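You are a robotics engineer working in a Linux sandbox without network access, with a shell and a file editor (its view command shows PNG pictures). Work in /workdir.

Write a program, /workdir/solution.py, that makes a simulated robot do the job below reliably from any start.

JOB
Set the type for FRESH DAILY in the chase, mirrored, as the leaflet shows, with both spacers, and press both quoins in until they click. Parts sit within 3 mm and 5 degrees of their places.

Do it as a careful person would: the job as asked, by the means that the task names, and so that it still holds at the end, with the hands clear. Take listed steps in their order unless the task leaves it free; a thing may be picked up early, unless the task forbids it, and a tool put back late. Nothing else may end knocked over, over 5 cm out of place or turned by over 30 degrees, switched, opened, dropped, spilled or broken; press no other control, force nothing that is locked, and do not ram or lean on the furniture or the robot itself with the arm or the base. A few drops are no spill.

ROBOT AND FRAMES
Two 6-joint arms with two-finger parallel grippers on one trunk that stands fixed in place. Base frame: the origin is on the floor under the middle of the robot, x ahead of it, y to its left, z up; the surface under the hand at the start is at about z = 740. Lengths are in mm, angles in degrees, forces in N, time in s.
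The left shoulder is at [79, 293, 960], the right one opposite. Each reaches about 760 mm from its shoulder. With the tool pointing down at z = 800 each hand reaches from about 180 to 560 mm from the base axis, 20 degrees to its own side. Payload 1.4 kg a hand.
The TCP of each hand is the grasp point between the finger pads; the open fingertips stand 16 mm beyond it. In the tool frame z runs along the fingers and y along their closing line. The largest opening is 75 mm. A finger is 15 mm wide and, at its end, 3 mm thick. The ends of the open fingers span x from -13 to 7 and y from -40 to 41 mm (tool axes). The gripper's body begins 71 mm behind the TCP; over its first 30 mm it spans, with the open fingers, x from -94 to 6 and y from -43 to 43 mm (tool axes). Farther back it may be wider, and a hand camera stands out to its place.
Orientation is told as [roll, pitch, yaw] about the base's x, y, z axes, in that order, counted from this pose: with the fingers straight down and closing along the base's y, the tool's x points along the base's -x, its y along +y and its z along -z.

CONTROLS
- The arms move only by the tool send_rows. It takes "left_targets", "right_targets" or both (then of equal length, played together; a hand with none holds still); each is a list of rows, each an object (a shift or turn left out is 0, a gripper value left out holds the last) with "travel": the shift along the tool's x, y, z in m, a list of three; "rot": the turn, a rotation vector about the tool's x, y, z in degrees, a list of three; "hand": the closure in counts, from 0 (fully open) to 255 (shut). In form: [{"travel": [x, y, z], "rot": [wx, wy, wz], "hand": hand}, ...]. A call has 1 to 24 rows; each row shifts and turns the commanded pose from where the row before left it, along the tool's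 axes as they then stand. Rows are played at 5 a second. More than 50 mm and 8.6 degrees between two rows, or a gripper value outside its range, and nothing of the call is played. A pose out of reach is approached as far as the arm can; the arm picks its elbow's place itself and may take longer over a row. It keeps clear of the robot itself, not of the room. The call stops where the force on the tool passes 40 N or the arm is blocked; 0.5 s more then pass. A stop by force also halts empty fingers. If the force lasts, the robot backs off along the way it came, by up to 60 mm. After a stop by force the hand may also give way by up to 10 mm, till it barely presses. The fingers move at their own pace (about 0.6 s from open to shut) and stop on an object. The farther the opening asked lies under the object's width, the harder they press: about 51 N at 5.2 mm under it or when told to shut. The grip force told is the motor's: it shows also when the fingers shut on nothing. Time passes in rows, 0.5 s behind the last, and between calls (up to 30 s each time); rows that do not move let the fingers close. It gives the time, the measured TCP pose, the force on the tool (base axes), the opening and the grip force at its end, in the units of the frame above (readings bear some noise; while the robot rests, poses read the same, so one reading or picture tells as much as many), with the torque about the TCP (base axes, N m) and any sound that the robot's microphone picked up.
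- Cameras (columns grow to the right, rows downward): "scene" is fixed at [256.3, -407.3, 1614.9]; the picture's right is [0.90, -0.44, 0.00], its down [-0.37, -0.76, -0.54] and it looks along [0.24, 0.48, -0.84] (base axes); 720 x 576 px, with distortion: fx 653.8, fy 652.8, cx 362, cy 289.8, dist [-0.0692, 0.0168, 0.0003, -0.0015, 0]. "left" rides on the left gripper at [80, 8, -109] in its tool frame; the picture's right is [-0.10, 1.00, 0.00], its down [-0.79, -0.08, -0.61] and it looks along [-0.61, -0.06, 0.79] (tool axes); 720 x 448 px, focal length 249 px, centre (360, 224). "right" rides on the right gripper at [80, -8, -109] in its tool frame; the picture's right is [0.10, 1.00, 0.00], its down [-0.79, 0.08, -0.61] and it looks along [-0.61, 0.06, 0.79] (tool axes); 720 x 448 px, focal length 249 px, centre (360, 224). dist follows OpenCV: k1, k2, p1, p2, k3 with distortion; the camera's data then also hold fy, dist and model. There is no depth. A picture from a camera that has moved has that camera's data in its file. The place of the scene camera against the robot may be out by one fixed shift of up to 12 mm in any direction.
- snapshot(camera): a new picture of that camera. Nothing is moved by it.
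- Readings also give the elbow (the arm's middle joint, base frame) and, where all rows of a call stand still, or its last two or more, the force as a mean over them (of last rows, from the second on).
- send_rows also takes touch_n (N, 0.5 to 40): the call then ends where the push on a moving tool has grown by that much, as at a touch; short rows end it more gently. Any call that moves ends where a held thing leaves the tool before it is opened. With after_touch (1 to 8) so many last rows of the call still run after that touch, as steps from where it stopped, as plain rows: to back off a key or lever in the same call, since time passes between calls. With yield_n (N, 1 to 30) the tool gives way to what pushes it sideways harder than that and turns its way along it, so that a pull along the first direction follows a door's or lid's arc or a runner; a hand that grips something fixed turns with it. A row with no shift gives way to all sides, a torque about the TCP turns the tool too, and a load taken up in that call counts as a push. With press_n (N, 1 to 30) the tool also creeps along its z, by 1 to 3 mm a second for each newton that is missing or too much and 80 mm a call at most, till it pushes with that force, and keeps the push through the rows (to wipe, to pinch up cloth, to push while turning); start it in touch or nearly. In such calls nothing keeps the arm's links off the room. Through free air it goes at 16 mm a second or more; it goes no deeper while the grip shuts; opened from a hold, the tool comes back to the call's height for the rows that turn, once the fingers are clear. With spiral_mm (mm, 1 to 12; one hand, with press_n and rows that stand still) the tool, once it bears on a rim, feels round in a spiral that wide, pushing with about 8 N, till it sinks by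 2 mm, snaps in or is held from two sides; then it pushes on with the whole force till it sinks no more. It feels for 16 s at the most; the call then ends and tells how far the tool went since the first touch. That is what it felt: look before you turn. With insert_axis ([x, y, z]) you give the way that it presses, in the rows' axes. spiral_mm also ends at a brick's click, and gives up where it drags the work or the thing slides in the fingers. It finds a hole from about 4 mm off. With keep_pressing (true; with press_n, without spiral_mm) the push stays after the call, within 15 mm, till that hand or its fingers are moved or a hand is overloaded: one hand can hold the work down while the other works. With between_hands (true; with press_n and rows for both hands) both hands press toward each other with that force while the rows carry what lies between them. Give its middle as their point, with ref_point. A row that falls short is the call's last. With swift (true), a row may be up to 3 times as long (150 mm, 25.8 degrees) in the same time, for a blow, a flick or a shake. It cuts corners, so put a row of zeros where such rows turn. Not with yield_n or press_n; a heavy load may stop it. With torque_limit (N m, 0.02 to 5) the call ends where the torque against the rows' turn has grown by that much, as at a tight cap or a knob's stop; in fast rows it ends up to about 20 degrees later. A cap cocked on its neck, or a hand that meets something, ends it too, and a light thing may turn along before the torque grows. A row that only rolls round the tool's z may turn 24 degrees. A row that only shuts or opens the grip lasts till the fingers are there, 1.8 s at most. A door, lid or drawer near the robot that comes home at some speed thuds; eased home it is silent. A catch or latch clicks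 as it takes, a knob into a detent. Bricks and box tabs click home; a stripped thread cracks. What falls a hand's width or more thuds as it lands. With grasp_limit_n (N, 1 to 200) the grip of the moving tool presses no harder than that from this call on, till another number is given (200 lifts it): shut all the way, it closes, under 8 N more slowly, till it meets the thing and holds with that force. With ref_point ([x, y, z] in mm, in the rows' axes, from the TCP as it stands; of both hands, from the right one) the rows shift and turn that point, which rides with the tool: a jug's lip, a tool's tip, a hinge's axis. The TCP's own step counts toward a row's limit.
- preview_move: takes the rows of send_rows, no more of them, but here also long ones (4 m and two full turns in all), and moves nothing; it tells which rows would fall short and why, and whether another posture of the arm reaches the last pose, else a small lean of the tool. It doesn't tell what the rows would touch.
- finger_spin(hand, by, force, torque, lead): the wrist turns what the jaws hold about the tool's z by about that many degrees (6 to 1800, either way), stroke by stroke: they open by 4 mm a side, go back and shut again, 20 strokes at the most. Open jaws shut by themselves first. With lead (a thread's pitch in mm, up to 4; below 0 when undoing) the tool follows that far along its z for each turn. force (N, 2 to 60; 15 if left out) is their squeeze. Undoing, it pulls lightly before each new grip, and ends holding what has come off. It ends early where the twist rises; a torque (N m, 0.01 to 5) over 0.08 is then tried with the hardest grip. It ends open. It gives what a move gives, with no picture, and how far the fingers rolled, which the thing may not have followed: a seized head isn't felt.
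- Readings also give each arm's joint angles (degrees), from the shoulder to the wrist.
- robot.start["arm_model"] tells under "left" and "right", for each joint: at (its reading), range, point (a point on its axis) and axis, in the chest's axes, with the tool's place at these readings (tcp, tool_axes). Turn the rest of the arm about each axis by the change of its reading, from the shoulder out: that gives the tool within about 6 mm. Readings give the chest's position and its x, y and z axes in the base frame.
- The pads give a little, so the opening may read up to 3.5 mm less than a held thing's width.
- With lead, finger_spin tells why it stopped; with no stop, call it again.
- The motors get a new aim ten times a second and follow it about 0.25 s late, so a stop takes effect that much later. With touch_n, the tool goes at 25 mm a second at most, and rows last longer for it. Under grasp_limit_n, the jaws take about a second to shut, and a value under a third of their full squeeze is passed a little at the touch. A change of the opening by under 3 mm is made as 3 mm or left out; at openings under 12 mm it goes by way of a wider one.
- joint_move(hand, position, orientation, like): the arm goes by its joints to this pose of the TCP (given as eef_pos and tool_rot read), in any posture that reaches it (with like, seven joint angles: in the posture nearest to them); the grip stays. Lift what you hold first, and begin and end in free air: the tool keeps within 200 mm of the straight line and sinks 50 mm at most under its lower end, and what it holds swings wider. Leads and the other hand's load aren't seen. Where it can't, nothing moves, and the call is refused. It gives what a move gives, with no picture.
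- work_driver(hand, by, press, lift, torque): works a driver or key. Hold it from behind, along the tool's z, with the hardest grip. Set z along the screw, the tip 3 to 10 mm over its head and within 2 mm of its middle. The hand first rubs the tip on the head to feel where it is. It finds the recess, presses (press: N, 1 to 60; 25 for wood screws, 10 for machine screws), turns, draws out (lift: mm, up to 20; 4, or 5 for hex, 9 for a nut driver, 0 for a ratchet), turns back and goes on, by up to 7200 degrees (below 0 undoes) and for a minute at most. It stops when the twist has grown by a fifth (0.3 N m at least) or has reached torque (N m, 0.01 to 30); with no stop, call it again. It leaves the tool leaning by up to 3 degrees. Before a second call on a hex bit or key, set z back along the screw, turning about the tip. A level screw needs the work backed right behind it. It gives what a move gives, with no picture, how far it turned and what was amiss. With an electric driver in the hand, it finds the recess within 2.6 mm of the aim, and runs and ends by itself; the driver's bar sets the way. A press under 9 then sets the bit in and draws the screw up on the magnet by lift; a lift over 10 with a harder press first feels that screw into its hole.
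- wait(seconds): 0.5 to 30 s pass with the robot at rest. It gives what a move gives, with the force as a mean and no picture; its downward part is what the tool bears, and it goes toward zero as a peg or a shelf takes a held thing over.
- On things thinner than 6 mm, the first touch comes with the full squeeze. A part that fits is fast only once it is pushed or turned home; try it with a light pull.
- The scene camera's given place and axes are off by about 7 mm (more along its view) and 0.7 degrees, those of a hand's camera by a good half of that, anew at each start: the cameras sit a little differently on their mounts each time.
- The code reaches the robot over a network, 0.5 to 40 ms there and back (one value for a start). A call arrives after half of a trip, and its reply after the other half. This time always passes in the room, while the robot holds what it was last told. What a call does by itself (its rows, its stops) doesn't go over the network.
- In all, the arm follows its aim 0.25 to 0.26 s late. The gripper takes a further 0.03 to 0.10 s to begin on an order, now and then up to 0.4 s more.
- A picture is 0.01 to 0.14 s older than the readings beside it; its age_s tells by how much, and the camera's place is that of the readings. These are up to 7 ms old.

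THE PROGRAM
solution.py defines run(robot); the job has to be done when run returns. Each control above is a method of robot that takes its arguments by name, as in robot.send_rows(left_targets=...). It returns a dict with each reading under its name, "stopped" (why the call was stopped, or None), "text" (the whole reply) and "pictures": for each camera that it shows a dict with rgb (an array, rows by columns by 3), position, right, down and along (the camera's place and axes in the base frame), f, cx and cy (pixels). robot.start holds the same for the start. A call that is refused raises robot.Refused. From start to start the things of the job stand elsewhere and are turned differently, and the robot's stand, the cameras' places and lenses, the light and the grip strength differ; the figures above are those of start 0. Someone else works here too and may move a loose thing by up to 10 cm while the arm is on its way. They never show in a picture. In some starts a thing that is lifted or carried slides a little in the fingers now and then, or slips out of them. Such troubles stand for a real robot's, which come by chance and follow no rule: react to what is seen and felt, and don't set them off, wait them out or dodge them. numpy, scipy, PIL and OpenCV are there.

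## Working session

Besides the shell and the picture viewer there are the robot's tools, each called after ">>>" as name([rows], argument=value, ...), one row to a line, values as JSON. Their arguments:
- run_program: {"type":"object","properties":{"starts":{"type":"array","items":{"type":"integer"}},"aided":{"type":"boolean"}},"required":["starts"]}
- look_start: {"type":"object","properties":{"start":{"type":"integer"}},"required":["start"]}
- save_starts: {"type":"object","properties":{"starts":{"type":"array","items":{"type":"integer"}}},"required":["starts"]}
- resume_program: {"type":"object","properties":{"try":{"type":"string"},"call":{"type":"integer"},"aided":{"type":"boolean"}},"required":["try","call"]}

Start 0 reads:
clock: 0.0
left_eef_pos: [352.2, 186.8, 957.8]
left_tool_rot: [0.8, -0.9, -0.6]
left_force: [0.4, 0.9, -0.1]
left_moment: [0.01, -0.02, 0.02]
left_grip_width: 75.1
left_gripper_force: 0.1
left_joint angles: [19.1, 17.6, 0.0, 89.1, 72.7, 91.0, 18.5]
left_elbow: [154.1, 266.8, 1212.1]
right_eef_pos: [268.7, -65.0, 957.1]
right_tool_rot: [-0.2, -1.5, 1.1]
right_force: [-0.7, -0.2, 1.4]
right_moment: [0.0, -0.03, -0.02]
right_grip_width: 75.1
right_gripper_force: 0.1
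right_joint angles: [43.6, 15.3, 0.0, 92.1, 71.6, 91.1, 42.5]
right_elbow: [125.0, -237.9, 1215.0]
chest position: [-0.0, -0.1, 960.2]
chest axes: [[1.0, -0.0004, 0.0], [0.0004, 1.0, 0.0], [0.0, 0.0, 1.0]]
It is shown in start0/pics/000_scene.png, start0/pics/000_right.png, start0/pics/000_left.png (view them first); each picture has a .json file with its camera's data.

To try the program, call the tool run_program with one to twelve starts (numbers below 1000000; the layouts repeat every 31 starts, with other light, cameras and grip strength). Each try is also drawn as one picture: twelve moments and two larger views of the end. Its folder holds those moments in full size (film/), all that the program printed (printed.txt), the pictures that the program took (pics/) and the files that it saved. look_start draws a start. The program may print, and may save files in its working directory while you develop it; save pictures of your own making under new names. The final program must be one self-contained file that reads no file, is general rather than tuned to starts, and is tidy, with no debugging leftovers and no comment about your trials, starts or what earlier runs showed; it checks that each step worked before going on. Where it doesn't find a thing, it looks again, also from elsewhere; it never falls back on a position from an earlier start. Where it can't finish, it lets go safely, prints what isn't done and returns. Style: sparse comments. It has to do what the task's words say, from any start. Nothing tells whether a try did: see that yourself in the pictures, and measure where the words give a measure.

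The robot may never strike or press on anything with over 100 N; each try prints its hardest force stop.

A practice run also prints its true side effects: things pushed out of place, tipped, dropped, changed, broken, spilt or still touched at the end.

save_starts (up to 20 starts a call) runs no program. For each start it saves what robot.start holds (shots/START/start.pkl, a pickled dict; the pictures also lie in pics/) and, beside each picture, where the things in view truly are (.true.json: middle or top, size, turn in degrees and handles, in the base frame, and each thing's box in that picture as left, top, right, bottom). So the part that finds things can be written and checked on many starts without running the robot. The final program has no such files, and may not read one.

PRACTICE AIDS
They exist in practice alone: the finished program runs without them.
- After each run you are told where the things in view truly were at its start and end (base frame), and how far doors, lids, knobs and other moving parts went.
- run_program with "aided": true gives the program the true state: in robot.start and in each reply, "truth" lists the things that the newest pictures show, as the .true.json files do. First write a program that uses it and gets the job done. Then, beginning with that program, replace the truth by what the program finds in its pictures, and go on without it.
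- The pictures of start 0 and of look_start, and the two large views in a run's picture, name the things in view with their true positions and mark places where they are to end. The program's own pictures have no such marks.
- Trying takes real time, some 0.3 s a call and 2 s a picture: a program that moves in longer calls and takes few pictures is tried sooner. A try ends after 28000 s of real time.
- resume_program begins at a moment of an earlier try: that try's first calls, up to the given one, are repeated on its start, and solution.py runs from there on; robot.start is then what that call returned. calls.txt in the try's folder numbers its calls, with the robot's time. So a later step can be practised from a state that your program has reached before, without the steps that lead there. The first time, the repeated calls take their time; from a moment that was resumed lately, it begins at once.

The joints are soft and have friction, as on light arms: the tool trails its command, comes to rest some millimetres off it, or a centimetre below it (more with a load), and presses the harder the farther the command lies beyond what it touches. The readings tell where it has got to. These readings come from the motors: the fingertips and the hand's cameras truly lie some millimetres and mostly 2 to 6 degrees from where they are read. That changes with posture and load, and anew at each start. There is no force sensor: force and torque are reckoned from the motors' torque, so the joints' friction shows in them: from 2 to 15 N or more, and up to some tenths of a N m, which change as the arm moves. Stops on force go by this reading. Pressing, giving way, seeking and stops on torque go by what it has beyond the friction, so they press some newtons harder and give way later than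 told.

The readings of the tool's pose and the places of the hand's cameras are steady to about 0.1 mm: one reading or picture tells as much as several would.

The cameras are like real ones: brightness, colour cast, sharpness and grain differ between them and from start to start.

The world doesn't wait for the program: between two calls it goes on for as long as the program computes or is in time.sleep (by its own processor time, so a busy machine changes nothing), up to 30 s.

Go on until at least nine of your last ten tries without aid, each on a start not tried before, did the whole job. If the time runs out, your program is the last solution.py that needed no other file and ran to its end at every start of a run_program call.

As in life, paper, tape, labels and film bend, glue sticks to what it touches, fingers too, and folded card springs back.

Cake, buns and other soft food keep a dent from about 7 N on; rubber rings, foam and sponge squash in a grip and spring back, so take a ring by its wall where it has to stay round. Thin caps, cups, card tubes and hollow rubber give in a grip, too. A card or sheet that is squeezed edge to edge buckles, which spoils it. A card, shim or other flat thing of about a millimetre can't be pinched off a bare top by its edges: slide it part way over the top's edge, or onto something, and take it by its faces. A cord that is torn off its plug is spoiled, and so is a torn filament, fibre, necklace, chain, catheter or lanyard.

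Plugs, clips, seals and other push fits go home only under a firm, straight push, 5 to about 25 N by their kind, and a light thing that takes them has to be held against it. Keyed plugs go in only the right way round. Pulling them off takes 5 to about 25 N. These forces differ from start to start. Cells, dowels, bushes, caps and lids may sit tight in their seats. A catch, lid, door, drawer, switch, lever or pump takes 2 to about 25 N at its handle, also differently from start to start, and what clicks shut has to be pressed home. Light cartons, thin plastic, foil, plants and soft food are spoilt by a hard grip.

```bash
cd /workdir; ls -laR . | head -50; cat start0/pics/*.json; nproc; free -g; python3 -c "import cv2,scipy,numpy;print(cv2.__version__,scipy.__version__,numpy.__version__)"
```

```text
.:
total 16
drwxr-xr-x  4 agent agent 4096 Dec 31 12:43 .
drwxr-xr-x 22 root  root  4096 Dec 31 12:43 ..
drwxr-xr-x  2 agent agent 4096 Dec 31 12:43 pics
drwxr-xr-x  3 agent agent 4096 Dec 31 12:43 start0

./pics:
total 8
drwxr-xr-x 2 agent agent 4096 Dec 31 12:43 .
drwxr-xr-x 4 agent agent 4096 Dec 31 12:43 ..

./start0:
total 12
drwxr-xr-x 3 agent agent 4096 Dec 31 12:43 .
drwxr-xr-x 4 agent agent 4096 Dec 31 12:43 ..
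drwxr-xr-x 2 agent agent 4096 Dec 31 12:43 pics

./start0/pics:
total 1504
drwxr-xr-x 2 agent agent   4096 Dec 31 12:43 .
drwxr-xr-x 3 agent agent   4096 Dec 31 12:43 ..
-rw-r--r-- 1 agent agent    194 Jan  1  1970 000_left.json
-rw-r--r-- 1 agent agent 423869 Jan  1  1970 000_left.png
-rw-r--r-- 1 agent agent    196 Jan  1  1970 000_right.json
-rw-r--r-- 1 agent agent 454773 Jan  1  1970 000_right.png
-rw-r--r-- 1 agent agent    276 Jan  1  1970 000_scene.json
-rw-r--r-- 1 agent agent 632926 Jan  1  1970 000_scene.png
{"position": [270.4, 193.2, 1065.6], "right": [0.11, 0.9938, 0.0147], "down": [0.7764, -0.0952, 0.6231], "along": [0.6206, -0.0571, -0.782], "f": 248.8, "cx": 360.0, "cy": 224.0, "age_s": 0.035}{"position": [186.4, -74.6, 1063.8], "right": [-0.1151, 0.9933, -0.0063], "down": [0.7704, 0.0932, 0.6308], "along": [0.6271, 0.0677, -0.776], "f": 248.8, "cx": 360.0, "cy": 224.0, "age_s": 0.037}{"position": [256.3, -407.3, 1614.9], "right": [0.8977, -0.4406, 0.0], "down": [-0.3712, -0.7563, -0.5387], "along": [0.2374, 0.4836, -0.8425], "f": 653.8, "cx": 362.0, "cy": 289.8, "fy": 652.8, "dist": [-0.0692, 0.0168, 0.0003, -0.0015, 0], "model": "radial", "age_s": 0.084}2
               total        used        free      shared  buff/cache   available
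Mem:               3           0           3           0           0           3
Swap:              0           0           0
4.12.0 1.16.1 2.3.5
```

View /workdir/start0/pics/000_scene.png

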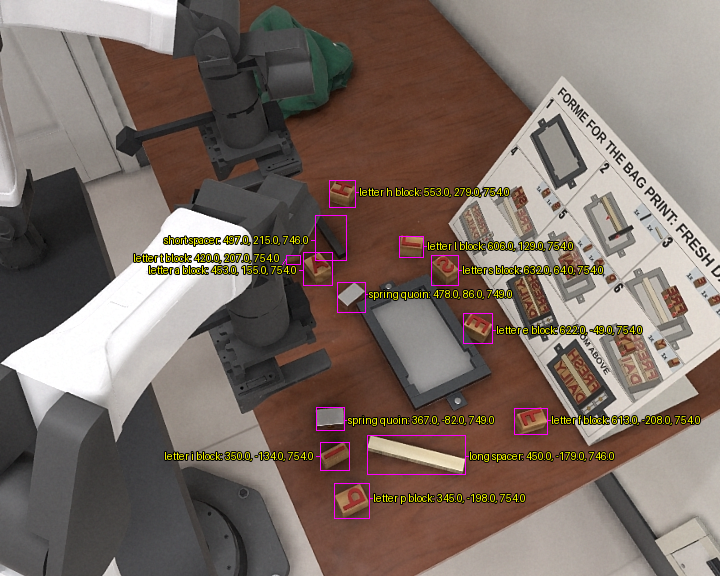

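View /workdir/start0/pics/000_right.png

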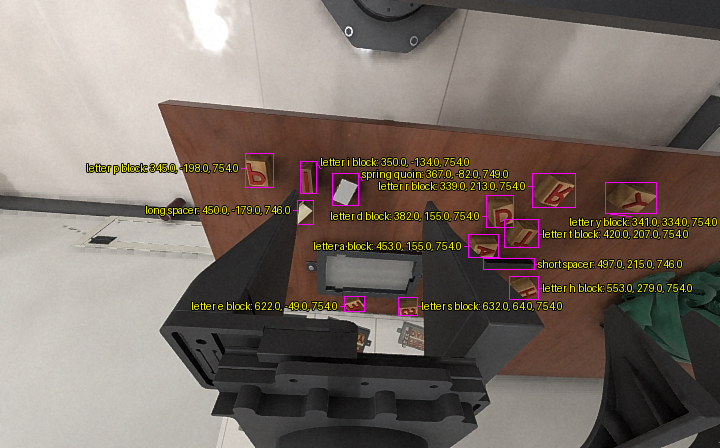

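View /workdir/start0/pics/000_left.png

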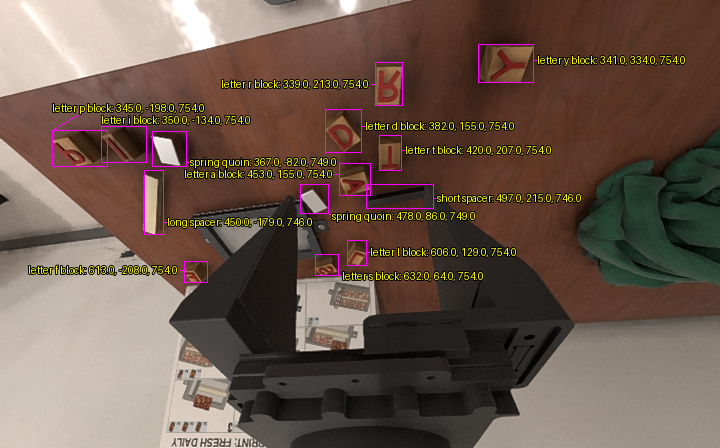

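>>> save_starts(starts=[0,1,2,3,4,5,6,7,8,9,10,11,12,13,14,15,16,17,18,19])

```text
shots/0: start.pkl, pics/000_scene.true.json, pics/000_right.true.json, pics/000_left.true.json
shots/1: start.pkl, pics/000_scene.true.json, pics/000_right.true.json, pics/000_left.true.json
shots/2: start.pkl, pics/000_scene.true.json, pics/000_right.true.json, pics/000_left.true.json
shots/3: start.pkl, pics/000_scene.true.json, pics/000_right.true.json, pics/000_left.true.json
shots/4: start.pkl, pics/000_scene.true.json, pics/000_right.true.json, pics/000_left.true.json
shots/5: start.pkl, pics/000_scene.true.json, pics/000_right.true.json, pics/000_left.true.json
shots/6: start.pkl, pics/000_scene.true.json, pics/000_right.true.json, pics/000_left.true.json
shots/7: start.pkl, pics/000_scene.true.json, pics/000_right.true.json, pics/000_left.true.json
shots/8: start.pkl, pics/000_scene.true.json, pics/000_right.true.json, pics/000_left.true.json
shots/9: start.pkl, pics/000_scene.true.json, pics/000_right.true.json, pics/000_left.true.json
shots/10: start.pkl, pics/000_scene.true.json, pics/000_right.true.json, pics/000_left.true.json
shots/11: start.pkl, pics/000_scene.true.json, pics/000_right.true.json, pics/000_left.true.json
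shots/12: start.pkl, pics/000_scene.true.json, pics/000_right.true.json, pics/000_left.true.json
shots/13: start.pkl, pics/000_scene.true.json, pics/000_right.true.json, pics/000_left.true.json
shots/14: start.pkl, pics/000_scene.true.json, pics/000_right.true.json, pics/000_left.true.json
shots/15: start.pkl, pics/000_scene.true.json, pics/000_right.true.json, pics/000_left.true.json
shots/16: start.pkl, pics/000_scene.true.json, pics/000_right.true.json, pics/000_left.true.json
shots/17: start.pkl, pics/000_scene.true.json, pics/000_right.true.json, pics/000_left.true.json
shots/18: start.pkl, pics/000_scene.true.json, pics/000_right.true.json, pics/000_left.true.json
shots/19: start.pkl, pics/000_scene.true.json, pics/000_right.true.json, pics/000_left.true.json
```

```bash
cd /workdir; ls -R shots/0; cat shots/0/pics/000_scene.true.json; echo; cat shots/0/pics/000_left.true.json; echo; python3 -c "
import pickle
d=pickle.load(open('shots/0/start.pkl','rb'))
for k,v in d.items():
    if k=='pictures':
        for c,p in v.items(): print(c,{a:(b if a!='rgb' else b.shape) for a,b in p.items()})
    else: print(k,repr(v))
"
```

```text
shots/0:
pics
start.pkl

shots/0/pics:
000_left.json
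000_left.png
000_left.true.json
000_right.json
000_right.png
000_right.true.json
000_scene.json
000_scene.png
000_scene.true.json
{"time_s": 0.0, "things": [{"name": "letter f block", "centre": [613.0, -208.0, 754.0], "size": [22.0, 36.0, 28.0], "yaw": 80.0, "tilt": 0, "foot_top_z": [740.0, 768.0], "box": [514, 408, 547, 434]}, {"name": "letter r block", "centre": [339.0, 213.0, 754.0], "size": [26.0, 36.0, 28.0], "yaw": -100.0, "tilt": 0, "foot_top_z": [740.0, 768.0]}, {"name": "letter e block", "centre": [622.0, -49.0, 754.0], "size": [24.0, 36.0, 28.0], "yaw": 31.0, "tilt": 0, "foot_top_z": [740.0, 768.0], "box": [463, 313, 492, 343]}, {"name": "letter s block", "centre": [632.0, 64.0, 754.0], "size": [24.0, 36.0, 28.0], "yaw": 12.0, "tilt": 0, "foot_top_z": [740.0, 768.0], "box": [431, 255, 458, 285]}, {"name": "letter h block", "centre": [553.0, 279.0, 754.0], "size": [28.0, 36.0, 28.0], "yaw": 42.0, "tilt": 0, "foot_top_z": [740.0, 768.0], "box": [329, 180, 355, 207]}, {"name": "letter d block", "centre": [382.0, 155.0, 754.0], "size": [27.0, 36.0, 28.0], "yaw": -64.0, "tilt": 0, "foot_top_z": [740.0, 768.0]}, {"name": "letter a block", "centre": [453.0, 155.0, 754.0], "size": [30.0, 36.0, 28.0], "yaw": 8.0, "tilt": 0, "foot_top_z": [740.0, 768.0], "box": [303, 252, 332, 285]}, {"name": "letter i block", "centre": [350.0, -134.0, 754.0], "size": [15.0, 36.0, 28.0], "yaw": 93.0, "tilt": 0, "foot_top_z": [740.0, 768.0], "box": [320, 442, 349, 470]}, {"name": "letter l block", "centre": [606.0, 129.0, 754.0], "size": [22.0, 36.0, 28.0], "yaw": -124.0, "tilt": 0, "foot_top_z": [740.0, 768.0], "box": [399, 236, 423, 257]}, {"name": "letter y block", "centre": [341.0, 334.0, 754.0], "size": [30.0, 36.0, 28.0], "yaw": 171.0, "tilt": 0, "foot_top_z": [740.0, 768.0]}, {"name":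 "long spacer", "centre": [450.0, -179.0, 746.0], "size": [131.0, 18.0, 13.0], "yaw": -41.0, "tilt": 0, "foot_top_z": [740.0, 753.0], "box": [367, 435, 465, 474]}, {"name": "short spacer", "centre": [497.0, 215.0, 746.0], "size": [14.0, 102.0, 13.0], "yaw": -176.0, "tilt": 0, "foot_top_z": [740.0, 753.0], "box": [315, 215, 346, 260]}, {"name": "spring quoin", "centre": [478.0, 86.0, 749.0], "size": [18.0, 38.0, 24.0], "yaw": -72.0, "tilt": 90, "foot_top_z": [740.0, 758.0], "box": [337, 282, 365, 312]}, {"name": "spring quoin", "centre": [367.0, -82.0, 749.0], "size": [18.0, 38.0, 24.0], "yaw": 69.0, "tilt": 90, "foot_top_z": [740.0, 758.0], "box": [316, 407, 344, 430]}, {"name": "letter t block", "centre": [420.0, 207.0, 754.0], "size": [26.0, 36.0, 28.0], "yaw": -96.0, "tilt": 0, "foot_top_z": [740.0, 768.0], "box": [286, 255, 300, 264]}, {"name": "letter p block", "centre": [345.0, -198.0, 754.0], "size": [26.0, 36.0, 28.0], "yaw": -90.0, "tilt": 0, "foot_top_z": [740.0, 768.0], "box": [334, 483, 369, 518]}]}
{"time_s": 0.0, "things": [{"name": "letter f block", "centre": [613.0, -208.0, 754.0], "size": [22.0, 36.0, 28.0], "yaw": 80.0, "tilt": 0, "foot_top_z": [740.0, 768.0], "box": [184, 261, 207, 282]}, {"name": "letter r block", "centre": [339.0, 213.0, 754.0], "size": [26.0, 36.0, 28.0], "yaw": -100.0, "tilt": 0, "foot_top_z": [740.0, 768.0], "box": [375, 62, 402, 105]}, {"name": "letter e block", "centre": [622.0, -49.0, 754.0], "size": [24.0, 36.0, 28.0], "yaw": 31.0, "tilt": 0, "foot_top_z": [740.0, 768.0]}, {"name": "letter s block", "centre": [632.0, 64.0, 754.0], "size": [24.0, 36.0, 28.0], "yaw": 12.0, "tilt": 0, "foot_top_z": [740.0, 768.0], "box": [315, 254, 338, 275]}, {"name": "letter h block", "centre": [553.0, 279.0, 754.0], "size": [28.0, 36.0, 28.0],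 "yaw": 42.0, "tilt": 0, "foot_top_z": [740.0, 768.0]}, {"name": "letter d block", "centre": [382.0, 155.0, 754.0], "size": [27.0, 36.0, 28.0], "yaw": -64.0, "tilt": 0, "foot_top_z": [740.0, 768.0], "box": [325, 109, 361, 152]}, {"name": "letter a block", "centre": [453.0, 155.0, 754.0], "size": [30.0, 36.0, 28.0], "yaw": 8.0, "tilt": 0, "foot_top_z": [740.0, 768.0], "box": [339, 163, 370, 195]}, {"name": "letter i block", "centre": [350.0, -134.0, 754.0], "size": [15.0, 36.0, 28.0], "yaw": 93.0, "tilt": 0, "foot_top_z": [740.0, 768.0], "box": [101, 126, 146, 162]}, {"name": "letter l block", "centre": [606.0, 129.0, 754.0], "size": [22.0, 36.0, 28.0], "yaw": -124.0, "tilt": 0, "foot_top_z": [740.0, 768.0], "box": [347, 240, 366, 265]}, {"name": "letter y block", "centre": [341.0, 334.0, 754.0], "size": [30.0, 36.0, 28.0], "yaw": 171.0, "tilt": 0, "foot_top_z": [740.0, 768.0], "box": [478, 44, 533, 82]}, {"name": "long spacer", "centre": [450.0, -179.0, 746.0], "size": [131.0, 18.0, 13.0], "yaw": -41.0, "tilt": 0, "foot_top_z": [740.0, 753.0], "box": [144, 170, 163, 234]}, {"name": "short spacer", "centre": [497.0, 215.0, 746.0], "size": [14.0, 102.0, 13.0], "yaw": -176.0, "tilt": 0, "foot_top_z": [740.0, 753.0], "box": [366, 184, 433, 208]}, {"name": "spring quoin", "centre": [478.0, 86.0, 749.0], "size": [18.0, 38.0, 24.0], "yaw": -72.0, "tilt": 90, "foot_top_z": [740.0, 758.0], "box": [300, 184, 328, 213]}, {"name": "spring quoin", "centre": [367.0, -82.0, 749.0], "size": [18.0, 38.0, 24.0], "yaw": 69.0, "tilt": 90, "foot_top_z": [740.0, 758.0], "box": [152, 131, 186, 166]}, {"name": "letter t block", "centre": [420.0, 207.0, 754.0], "size": [26.0, 36.0, 28.0], "yaw": -96.0, "tilt": 0, "foot_top_z": [740.0, 768.0], "box": [379, 135, 401, 170]}, {"name": "letter p block",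 "centre": [345.0, -198.0, 754.0], "size": [26.0, 36.0, 28.0], "yaw": -90.0, "tilt": 0, "foot_top_z": [740.0, 768.0], "box": [52, 130, 107, 166]}]}
stopped None
text 'clock: 0.0\nleft_eef_pos: [352.2, 186.8, 957.8]\nleft_tool_rot: [0.8, -0.9, -0.6]\nleft_force: [0.4, 0.9, -0.1]\nleft_moment: [0.01, -0.02, 0.02]\nleft_grip_width: 75.1\nleft_gripper_force: 0.1\nleft_joint angles: [19.1, 17.6, 0.0, 89.1, 72.7, 91.0, 18.5]\nleft_elbow: [154.1, 266.8, 1212.1]\nright_eef_pos: [268.7, -65.0, 957.1]\nright_tool_rot: [-0.2, -1.5, 1.1]\nright_force: [-0.7, -0.2, 1.4]\nright_moment: [0.0, -0.03, -0.02]\nright_grip_width: 75.1\nright_gripper_force: 0.1\nright_joint angles: [43.6, 15.3, 0.0, 92.1, 71.6, 91.1, 42.5]\nright_elbow: [125.0, -237.9, 1215.0]\nchest position: [-0.0, -0.1, 960.2]\nchest axes: [[1.0, -0.0004, 0.0], [0.0004, 1.0, 0.0], [0.0, 0.0, 1.0]]'
clock 0.0
left_eef_pos [352.2, 186.8, 957.8]
left_tool_rot [0.8, -0.9, -0.6]
left_force [0.4, 0.9, -0.1]
left_moment [0.01, -0.02, 0.02]
left_grip_width 75.1
left_gripper_force 0.1
left_joint angles [19.1, 17.6, 0.0, 89.1, 72.7, 91.0, 18.5]
left_elbow [154.1, 266.8, 1212.1]
right_eef_pos [268.7, -65.0, 957.1]
right_tool_rot [-0.2, -1.5, 1.1]
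right_force [-0.7, -0.2, 1.4]
right_moment [0.0, -0.03, -0.02]
right_grip_width 75.1
right_gripper_force 0.1
right_joint angles [43.6, 15.3, 0.0, 92.1, 71.6, 91.1, 42.5]
right_elbow [125.0, -237.9, 1215.0]
chest position [-0.0, -0.1, 960.2]
chest axes [[1.0, -0.0004, 0.0], [0.0004, 1.0, 0.0], [0.0, 0.0, 1.0]]
scene {'position': array([ 256.3, -407.3, 1614.9]), 'right': array([ 0.8977, -0.4406,  0.    ]), 'down': array([-0.3712, -0.7563, -0.5387]), 'along': array([ 0.2374,  0.4836, -0.8425]), 'f': 653.8, 'cx': 362.0, 'cy': 289.8, 'fy': 652.8, 'dist': array([-0.0692,  0.0168,  0.0003, -0.0015,  0.    ]), 'model': 'radial', 'age_s': 0.084, 'rgb': (576, 720, 3)}
right {'position': array([ 186.4,  -74.6, 1063.8]), 'right': array([-0.1151,  0.9933, -0.0063]), 'down': array([0.7704, 0.0932, 0.6308]), 'along': array([ 0.6271,  0.0677, -0.776 ]), 'f': 248.8, 'cx': 360.0, 'cy': 224.0, 'age_s': 0.037, 'rgb': (448, 720, 3)}
left {'position': array([ 270.4,  193.2, 1065.6]), 'right': array([0.11  , 0.9938, 0.0147]), 'down': array([ 0.7764, -0.0952,  0.6231]), 'along': array([ 0.6206, -0.0571, -0.782 ]), 'f': 248.8, 'cx': 360.0, 'cy': 224.0, 'age_s': 0.035, 'rgb': (448, 720, 3)}
arm_model {'left': {'at': [19.14, 17.61, 0.0, 89.07, 72.67, 91.04, 18.52], 'range': [[-148.0, 173.0], [-88.0, 118.0], [0.0, 0.0], [2.0, 175.0], [-88.0, 88.0], [2.0, 178.0], [-118.0, 118.0]], 'point': [[60.0, 300.0, -40.9], [78.9, 293.4, 0.0], [78.9, 293.4, 0.0], [154.3, 267.2, 251.6], [392.3, 184.6, 238.8], [430.4, 171.4, 165.3], [393.7, 184.9, 129.5]], 'axis': [[0.0, 0.0, -1.0], [0.3279, 0.9447, 0.0], [0.0, 0.0, 0.0], [0.3279, 0.9447, 0.0], [0.3279, 0.9447, 0.0], [0.9447, -0.3279, 0.0114], [-0.0167, -0.0134, 0.9998]], 'slides': [False, False, False, False, False, False, False], 'tcp': [351.9, 187.1, -2.2], 'tool_axes':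 [[-0.9998, 0.0109, -0.0166], [0.0107, 0.9999, 0.0136], [0.0167, 0.0134, -0.9998]]}, 'right': {'at': [43.58, 15.34, 0.0, 92.1, 71.63, 91.14, 42.46], 'range': [[-148.0, 173.0], [-88.0, 118.0], [0.0, 0.0], [2.0, 175.0], [-88.0, 88.0], [2.0, 178.0], [-118.0, 118.0]], 'point': [[60.0, -300.0, -40.9], [74.5, -286.2, 0.0], [74.5, -286.2, 0.0], [125.1, -238.0, 254.6], [307.4, -64.5, 238.4], [336.9, -36.5, 165.0], [309.2, -63.8, 129.1]], 'axis': [[0.0, 0.0, 1.0], [-0.6894, 0.7244, 0.0], [0.0, 0.0, 0.0], [-0.6894, 0.7244, 0.0], [-0.6894, 0.7244, 0.0], [-0.7243, -0.6893, -0.0161], [0.0254, -0.0033, -0.9997]], 'slides': [False, False, False, False, False, False, False], 'tcp': [268.5, -65.1, -3.0], 'tool_axes': [[-0.9995, -0.0195, -0.0253], [-0.0194, 0.9998, -0.0038], [0.0254, -0.0033, -0.9997]]}}
```

>>> save_starts(starts=[20,21,22,23,24,25,26,27,28,29,30])

```text
shots/20: start.pkl, pics/000_scene.true.json, pics/000_right.true.json, pics/000_left.true.json
shots/21: start.pkl, pics/000_scene.true.json, pics/000_right.true.json, pics/000_left.true.json
shots/22: start.pkl, pics/000_scene.true.json, pics/000_right.true.json, pics/000_left.true.json
shots/23: start.pkl, pics/000_scene.true.json, pics/000_right.true.json, pics/000_left.true.json
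shots/24: start.pkl, pics/000_scene.true.json, pics/000_right.true.json, pics/000_left.true.json
shots/25: start.pkl, pics/000_scene.true.json, pics/000_right.true.json, pics/000_left.true.json
shots/26: start.pkl, pics/000_scene.true.json, pics/000_right.true.json, pics/000_left.true.json
shots/27: start.pkl, pics/000_scene.true.json, pics/000_right.true.json, pics/000_left.true.json
shots/28: start.pkl, pics/000_scene.true.json, pics/000_right.true.json, pics/000_left.true.json
shots/29: start.pkl, pics/000_scene.true.json, pics/000_right.true.json, pics/000_left.true.json
shots/30: start.pkl, pics/000_scene.true.json, pics/000_right.true.json, pics/000_left.true.json
```

View /workdir/shots/0/pics/000_scene.png

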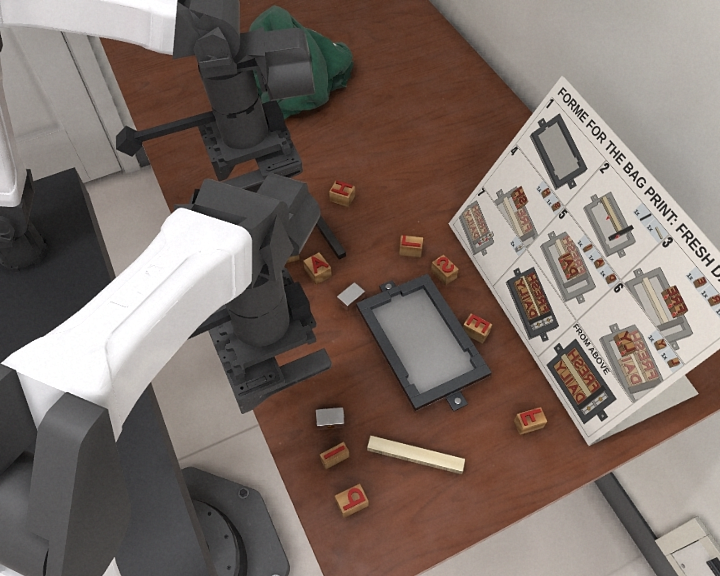

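```bash
cd /workdir; mkdir -p dev; python3 -c "
import cv2,numpy as np
im=cv2.imread('shots/0/pics/000_scene.png')
cv2.imwrite('dev/a.png',cv2.resize(im[60:460,330:720],None,fx=3.5,fy=3.5,interpolation=cv2.INTER_CUBIC))
ims=[cv2.imread(f'shots/{i}/pics/000_scene.png') for i in range(31)]
print([i.shape for i in ims])
for k in range(5):
    s=ims[1+k*6:7+k*6]
    cv2.imwrite(f'dev/m{k}.png',np.vstack([np.hstack(s[:3]),np.hstack(s[3:])]))
"
```

```text
[(576, 720, 3), (576, 720, 3), (576, 720, 3), (576, 720, 3), (576, 720, 3), (576, 720, 3), (576, 720, 3), (576, 720, 3), (576, 720, 3), (576, 720, 3), (576, 720, 3), (576, 720, 3), (576, 720, 3), (576, 720, 3), (576, 720, 3), (576, 720, 3), (576, 720, 3), (576, 720, 3), (576, 720, 3), (576, 720, 3), (576, 720, 3), (576, 720, 3), (576, 720, 3), (576, 720, 3), (576, 720, 3), (576, 720, 3), (576, 720, 3), (576, 720, 3), (576, 720, 3), (576, 720, 3), (576, 720, 3)]
```

View /workdir/dev/a.png

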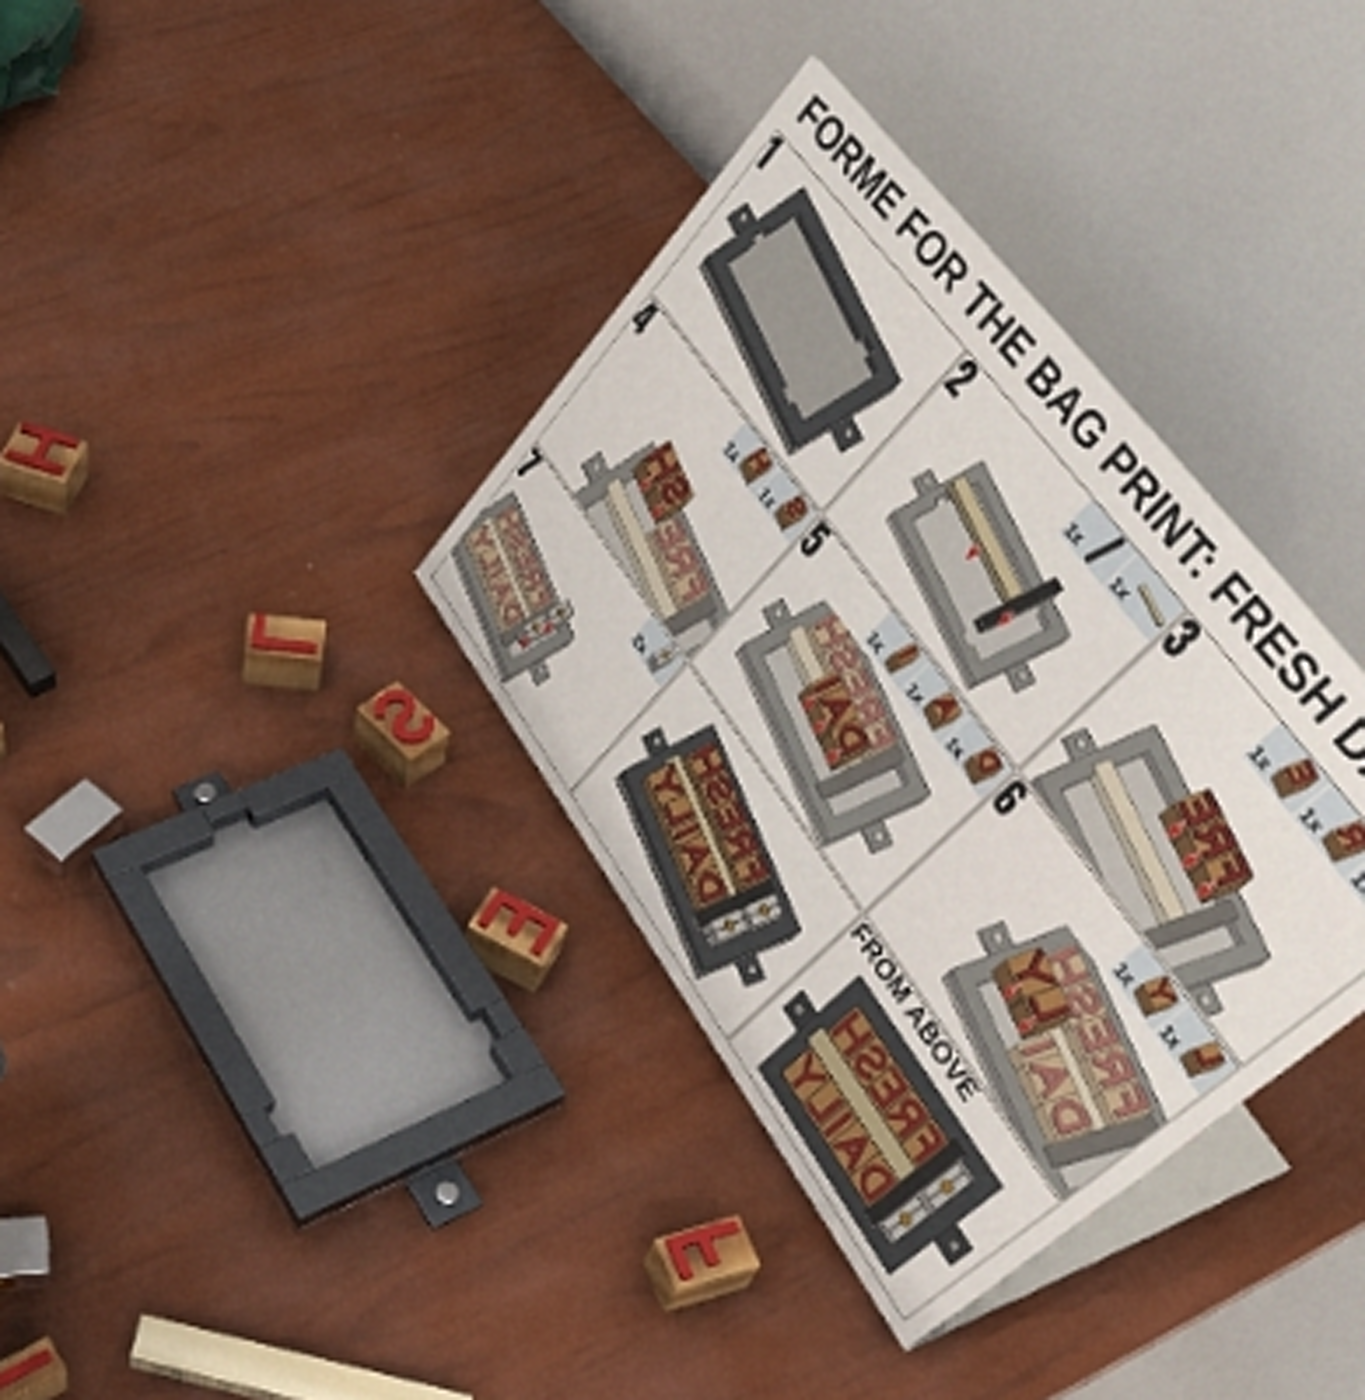

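View /workdir/dev/m0.png

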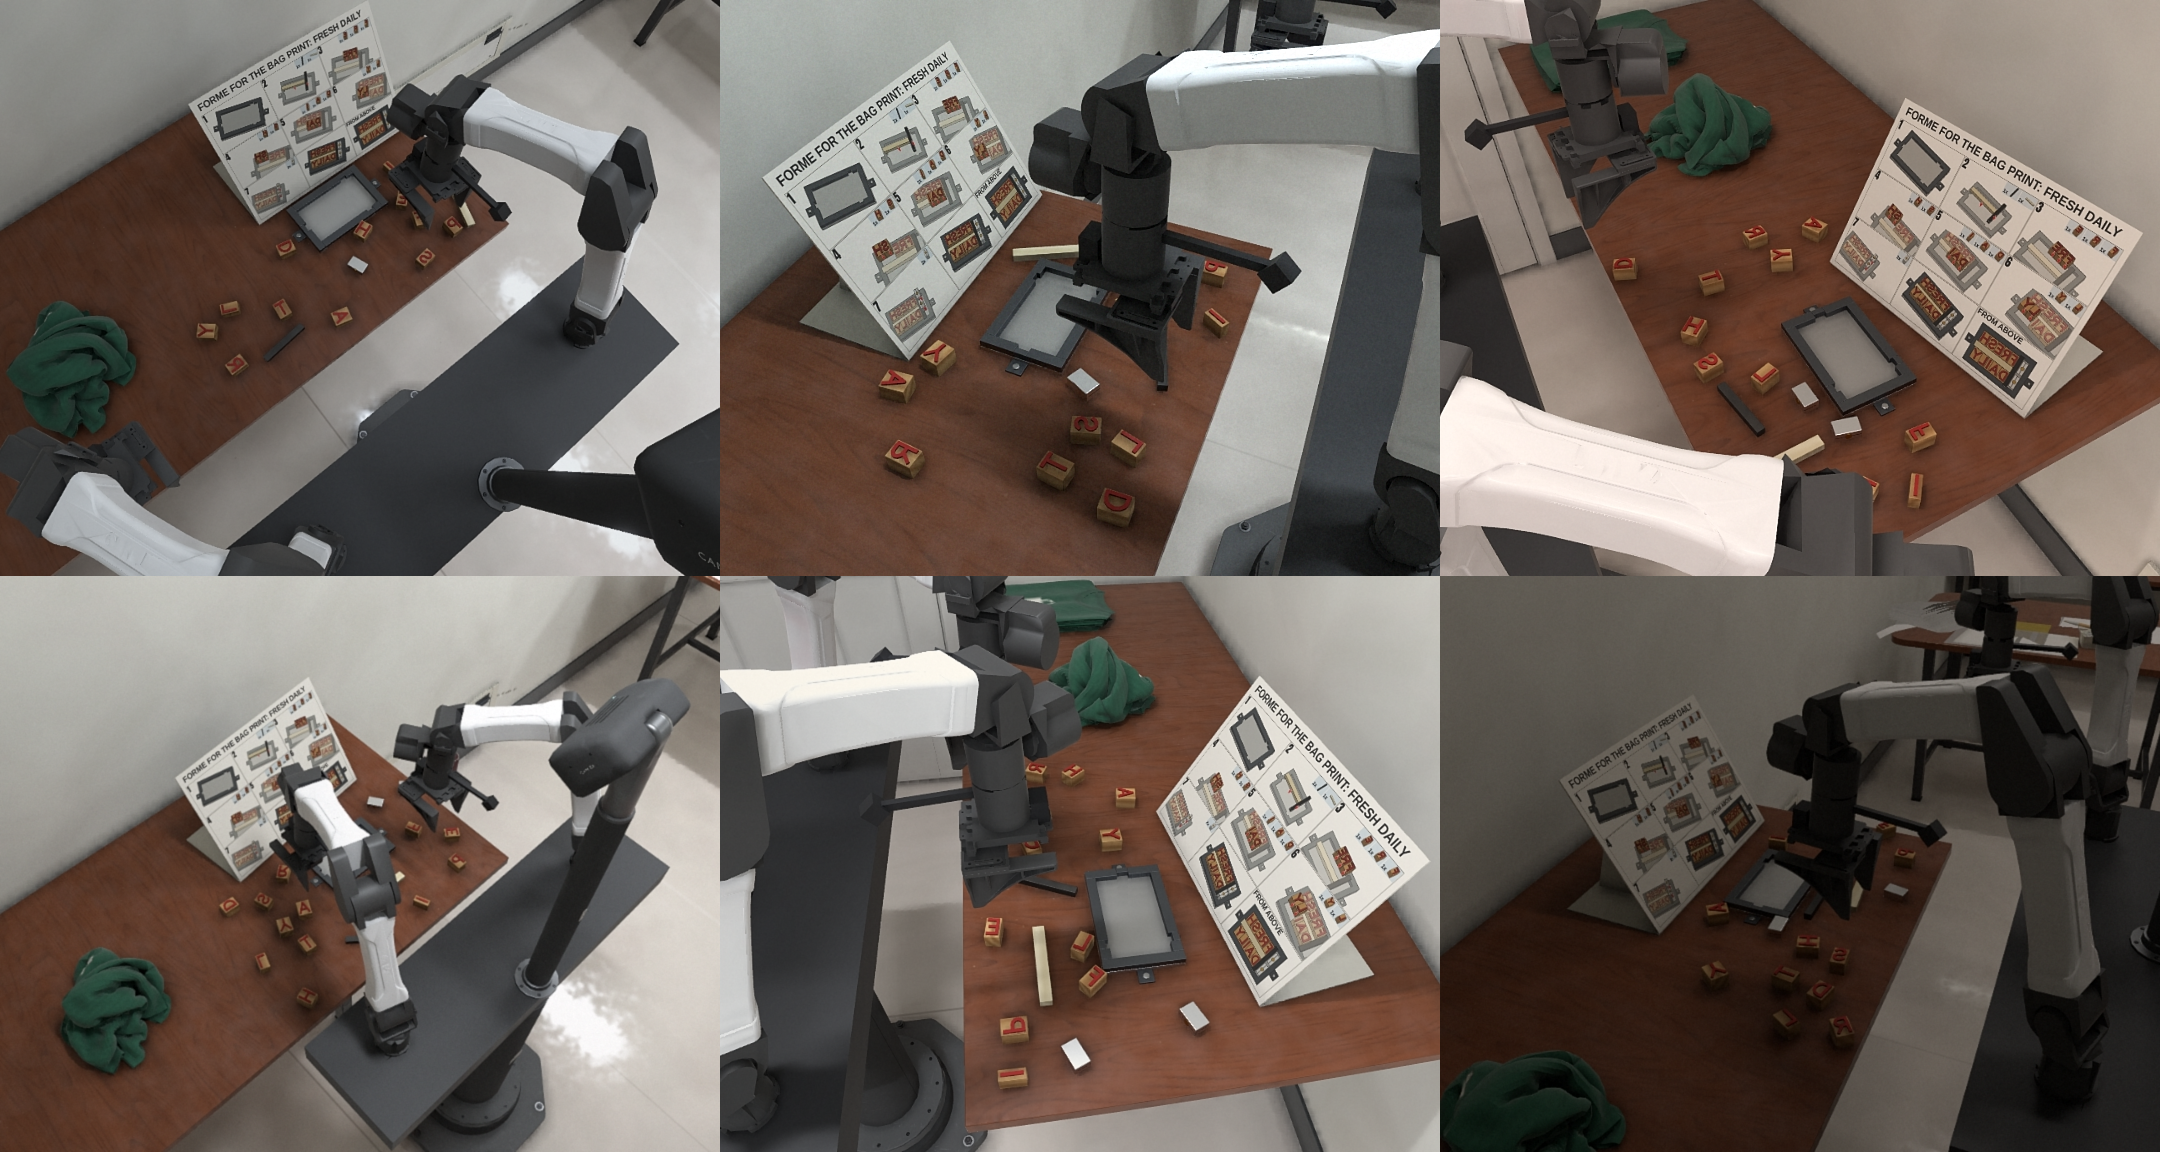

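```bash
cd /workdir; cat > dev/lay.py <<'E'
import json,pickle,numpy as np
for s in range(31):
    t=json.load(open(f'shots/{s}/pics/000_scene.true.json'))['things']
    d=pickle.load(open(f'shots/{s}/start.pkl','rb'))
    def nm(n):
        return n.split()[1].upper() if n.startswith('letter') else {'long spacer':'ls','short spacer':'ss','spring quoin':'q'}.get(n,n)
    if s<8:
        print(s,len(t),' '.join(f"{nm(x['name'])}({x['centre'][0]:.0f},{x['centre'][1]:.0f},{x['yaw']:.0f})" for x in t), 'z',t[0]['foot_top_z'])
        print('   ',d['left_eef_pos'],d['right_eef_pos'],d['pictures']['scene']['position'],d['pictures']['scene']['f'],d['pictures']['left']['f'],d['pictures']['right']['f'],d['chest position'])
import collections
A=collections.defaultdict(list)
for s in range(31):
    t=json.load(open(f'shots/{s}/pics/000_scene.true.json'))['things']
    for x in t: A[x['name']].append(x['centre']+x['size']+[x['tilt']]+x['foot_top_z'])
for k,v in A.items():
    v=np.array(v); print(k,len(v),v.min(0),v.max(0))
E
python3 dev/lay.py
```

```text
0 16 F(613,-208,80) R(339,213,-100) E(622,-49,31) S(632,64,12) H(553,279,42) D(382,155,-64) A(453,155,8) I(350,-134,93) L(606,129,-124) Y(341,334,171) ls(450,-179,-41) ss(497,215,-176) q(478,86,-72) q(367,-82,69) T(420,207,-96) P(345,-198,-90) z [740.0, 768.0]
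    [352.2, 186.8, 957.8] [268.7, -65.0, 957.1] [ 256.3 -407.3 1614.9] 653.8 248.8 248.8 [-0.0, -0.1, 960.2]
1 16 F(454,-251,-113) R(433,247,-179) E(514,-252,-137) S(374,-200,8) H(508,-136,-159) D(577,21,-12) A(382,20,165) I(591,-283,96) L(539,192,157) Y(528,256,-40) ls(435,-357,-18) ss(414,144,-174) q(453,-78,-70) q(549,-339,-100) P(395,-298,-90) T(470,107,-96) z [740.0, 768.0]
    [280.7, 433.1, 985.7] [374.8, -211.5, 958.2] [ 156.3  179.  1772.2] 510.7 248.8 248.8 [0.2, -0.0, 960.1]
2 16 F(474,-149,57) R(591,364,-93) E(440,14,149) S(410,241,108) H(373,-32,-137) D(338,323,-86) A(663,276,97) I(314,2,58) L(353,245,-103) Y(640,213,-11) ls(595,-56,29) ss(364,89,20) q(443,174,66) q(414,-109,130) T(420,307,-96) P(345,-98,-90) z [740.0, 768.0]
    [315.8, 239.7, 957.7] [293.5, -403.7, 955.6] [ 211.9  678.6 1444.4] 675.6 248.8 248.8 [-0.1, -0.0, 960.0]
3 16 F(601,-206,85) R(582,275,-88) E(489,-245,123) S(396,43,-80) H(404,120,132) D(354,308,-113) A(685,243,-154) I(549,-270,141) L(460,-15,-72) Y(597,200,66) ls(416,-147,-178) ss(408,-42,-171) q(496,-70,2) q(521,-144,75) T(470,207,-96) P(395,-198,-90) z [740.0, 768.0]
    [293.2, 156.2, 1023.6] [267.0, -450.9, 955.2] [ 217.5 -613.1 1573. ] 720.3 248.8 248.8 [-0.1, -0.0, 959.8]
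4 16 F(436,-143,110) R(552,176,39) E(361,-201,-38) S(523,258,107) H(273,339,110) D(566,324,177) A(444,204,-116) I(275,-7,111) L(402,357,72) Y(439,264,66) ls(364,33,-90) ss(292,144,-39) q(563,-134,-56) q(549,-222,-131) P(295,-148,-90) T(370,257,-96) z [740.0, 768.0]
    [377.7, 193.8, 957.6] [315.2, -105.5, 958.0] [-265.6  675.2 2169.5] 720.3 248.8 248.8 [0.0, -0.1, 960.0]
5 16 F(461,-138,-50) R(422,343,64) E(324,-32,-10) S(327,188,-106) H(493,326,128) D(395,138,15) A(583,246,-98) I(338,-264,-91) L(454,-77,-33) Y(535,140,-90) ls(392,-95,-90) ss(414,57,-116) q(421,-244,-157) q(589,-214,22) P(345,-198,-90) T(420,207,-96) z [740.0, 768.0]
    [305.6, 127.7, 984.9] [320.7, -92.1, 958.0] [ 374.2 -556.2 1468.3] 576.8 248.8 248.8 [-0.1, -0.0, 960.1]
6 16 F(460,-339,-38) R(353,228,-142) E(603,-310,35) S(408,85,6) H(467,72,-72) D(408,171,167) A(645,49,-53) I(645,-206,96) L(431,244,-120) Y(573,191,54) ls(447,-127,-83) ss(503,-62,0) q(536,37,4) q(379,-135,79) T(470,157,-96) P(395,-248,-90) z [740.0, 768.0]
    [356.0, 177.8, 958.4] [257.8, -464.7, 1002.4] [ 129.7  901.4 1493. ] 720.3 248.8 248.8 [0.1, 0.0, 960.2]
7 16 F(376,72,-132) R(554,259,72) E(471,-158,151) S(441,170,46) H(269,182,148) D(301,-21,64) A(578,59,-131) I(459,-219,168) L(448,262,-19) Y(343,164,94) ls(362,-77,172) ss(371,358,-2) q(298,44,38) q(381,-199,-120) P(295,-148,-90) T(370,257,-96) z [740.0, 768.0]
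    [291.1, 166.9, 997.4] [263.6, -57.6, 958.4] [ -15.8 1011.4 1476.4] 720.3 248.8 248.8 [-0.2, -0.0, 959.9]Traceback (most recent call last):
  File "/workdir/dev/lay.py", line 14, in <module>
    for x in t: A[x['name']].append(x['centre']+x['size']+[x['tilt']]+x['foot_top_z'])
                                                ~^^^^^^^^
KeyError: 'size'
```

>>> look_start(start=3)

```text
clock: 0.0
left_eef_pos: [293.2, 156.2, 1023.6]
left_tool_rot: [-1.7, -0.4, -1.0]
left_force: [0.1, 1.3, -1.1]
left_moment: [-0.03, 0.03, -0.01]
left_grip_width: 75.0
left_gripper_force: 0.1
left_joint angles: [26.8, 8.6, 0.0, 85.4, 84.9, 88.7, 25.9]
left_elbow: [113.1, 273.1, 1221.0]
right_eef_pos: [267.0, -450.9, 955.2]
right_tool_rot: [0.1, 2.0, -0.7]
right_force: [0.1, 0.4, 0.1]
right_moment: [0.03, 0.03, 0.03]
right_grip_width: 75.0
right_gripper_force: 0.0
right_joint angles: [-30.6, 6.5, 0.0, 103.7, 71.5, 90.9, -29.9]
right_elbow: [103.0, -324.9, 1222.1]
chest position: [-0.1, -0.0, 959.8]
chest axes: [[1.0, -0.0004, 0.0], [0.0004, 1.0, 0.0], [0.0, 0.0, 1.0]]
pictures: runs/003_start3/pics/000_scene.png, runs/003_start3/pics/000_right.png, runs/003_start3/pics/000_left.png
```

```bash
cd /workdir; cat > dev/lay.py <<'E'
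import json,pickle,numpy as np
import collections
A=collections.defaultdict(list)
for s in range(31):
  for c in ['scene','left','right']:
    t=json.load(open(f'shots/{s}/pics/000_{c}.true.json'))['things']
    for x in t:
        if 'size' not in x: print(s,c,x); continue
        A[x['name']].append(x['centre']+x['size']+[x['tilt']]+x['foot_top_z'])
np.set_printoptions(suppress=True,linewidth=200)
for k,v in A.items():
    v=np.array(v); print(k,len(v),v.min(0),v.max(0))
E
python3 dev/lay.py | cut -c1-260 | tail -40
```

```text
8 scene {'name': 'green work t-shirt', 'centre': [585.0, 503.0, 781.0], 'corners': [[571.0, 390.0, 769.0], [725.0, 501.0, 742.0], [590.0, 622.0, 747.0], [445.0, 545.0, 752.0]], 'top_z': 881.0, 'own_corners': [[449.0, 547.0, 742.0], [585.0, 521.0, 741.0], [499.
8 left {'name': 'green work t-shirt', 'centre': [585.0, 503.0, 781.0], 'corners': [[571.0, 390.0, 769.0], [725.0, 501.0, 742.0], [590.0, 622.0, 747.0], [445.0, 545.0, 752.0]], 'top_z': 881.0, 'own_corners': [[449.0, 547.0, 742.0], [585.0, 521.0, 741.0], [499.0
8 right {'name': 'green work t-shirt', 'centre': [585.0, 503.0, 781.0], 'corners': [[571.0, 390.0, 769.0], [725.0, 501.0, 742.0], [590.0, 622.0, 747.0], [445.0, 545.0, 752.0]], 'top_z': 881.0, 'own_corners': [[449.0, 547.0, 742.0], [585.0, 521.0, 741.0], [499.
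15 scene {'name': 'green work t-shirt', 'centre': [535.0, 503.0, 781.0], 'corners': [[520.0, 390.0, 769.0], [675.0, 502.0, 742.0], [540.0, 622.0, 747.0], [395.0, 545.0, 752.0]], 'top_z': 881.0, 'own_corners': [[399.0, 547.0, 742.0], [535.0, 521.0, 741.0], [449
15 left {'name': 'green work t-shirt', 'centre': [535.0, 503.0, 781.0], 'corners': [[520.0, 390.0, 769.0], [675.0, 502.0, 742.0], [540.0, 622.0, 747.0], [395.0, 545.0, 752.0]], 'top_z': 881.0, 'own_corners': [[399.0, 547.0, 742.0], [535.0, 521.0, 741.0], [449.
15 right {'name': 'green work t-shirt', 'centre': [535.0, 503.0, 781.0], 'corners': [[520.0, 390.0, 769.0], [675.0, 502.0, 742.0], [540.0, 622.0, 747.0], [395.0, 545.0, 752.0]], 'top_z': 881.0, 'own_corners': [[399.0, 547.0, 742.0], [535.0, 521.0, 741.0], [449
19 scene {'name': 'green work t-shirt', 'centre': [535.0, 503.0, 781.0], 'corners': [[521.0, 390.0, 769.0], [675.0, 501.0, 742.0], [540.0, 622.0, 747.0], [395.0, 545.0, 752.0]], 'top_z': 881.0, 'own_corners': [[399.0, 547.0, 742.0], [535.0, 521.0, 741.0], [449
19 left {'name': 'green work t-shirt', 'centre': [535.0, 503.0, 781.0], 'corners': [[521.0, 390.0, 769.0], [675.0, 501.0, 742.0], [540.0, 622.0, 747.0], [395.0, 545.0, 752.0]], 'top_z': 881.0, 'own_corners': [[399.0, 547.0, 742.0], [535.0, 521.0, 741.0], [449.
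19 right {'name': 'green work t-shirt', 'centre': [535.0, 503.0, 781.0], 'corners': [[521.0, 390.0, 769.0], [675.0, 501.0, 742.0], [540.0, 622.0, 747.0], [395.0, 545.0, 752.0]], 'top_z': 881.0, 'own_corners': [[399.0, 547.0, 742.0], [535.0, 521.0, 741.0], [449
letter f block 93 [ 239. -339.  754.   22.   36.   28.    0.  740.  768.] [708.  95. 754.  22.  36.  28.   0. 740. 768.]
letter r block 93 [267. -39. 754.  26.  36.  28.   0. 740. 768.] [684. 418. 754.  26.  36.  28.   0. 740. 768.]
letter e block 93 [ 291. -375.  754.   24.   36.   28.    0.  740.  768.] [676.  23. 754.  24.  36.  28.   0. 740. 768.]
letter s block 93 [ 262. -241.  754.   24.   36.   28.    0.  740.  768.] [632. 361. 754.  24.  36.  28.   0. 740. 768.]
letter h block 93 [ 229. -209.  754.   28.   36.   28.    0.  740.  768.] [680. 339. 754.  28.  36.  28.   0. 740. 768.]
letter d block 93 [ 235. -143.  754.   27.   36.   28.    0.  740.  768.] [616. 324. 754.  27.  36.  28.   0. 740. 768.]
letter a block 93 [ 234. -276.  754.   30.   36.   28.    0.  740.  768.] [685. 363. 754.  30.  36.  28.   0. 740. 768.]
letter i block 93 [ 221. -383.  754.   15.   36.   28.    0.  740.  768.] [669.  33. 754.  15.  36.  28.   0. 740. 768.]
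letter l block 93 [ 233. -271.  754.   22.   36.   28.    0.  740.  768.] [613. 388. 754.  22.  36.  28.   0. 740. 768.]
letter y block 93 [ 233. -137.  754.   30.   36.   28.    0.  740.  768.] [693. 386. 754.  30.  36.  28.   0. 740. 768.]
long spacer 93 [ 261. -357.  746.  131.   18.   13.    0.  740.  753.] [608. 134. 746. 131.  18.  13.   0. 740. 753.]
short spacer 93 [ 222. -343.  746.   14.  102.   13.    0.  740.  753.] [579. 358. 746.  14. 102.  13.   0. 740. 753.]
spring quoin 183 [ 238. -370.  749.   18.   38.   24.   90.  740.  758.] [681. 174. 749.  18.  38.  24.  90. 740. 758.]
letter t block 84 [320. 107. 754.  26.  36.  28.   0. 740. 768.] [470. 307. 754.  26.  36.  28.   0. 740. 768.]
letter p block 93 [ 245. -298.  754.   26.   36.   28.    0.  740.  768.] [395. -98. 754.  26.  36.  28.   0. 740. 768.]
```

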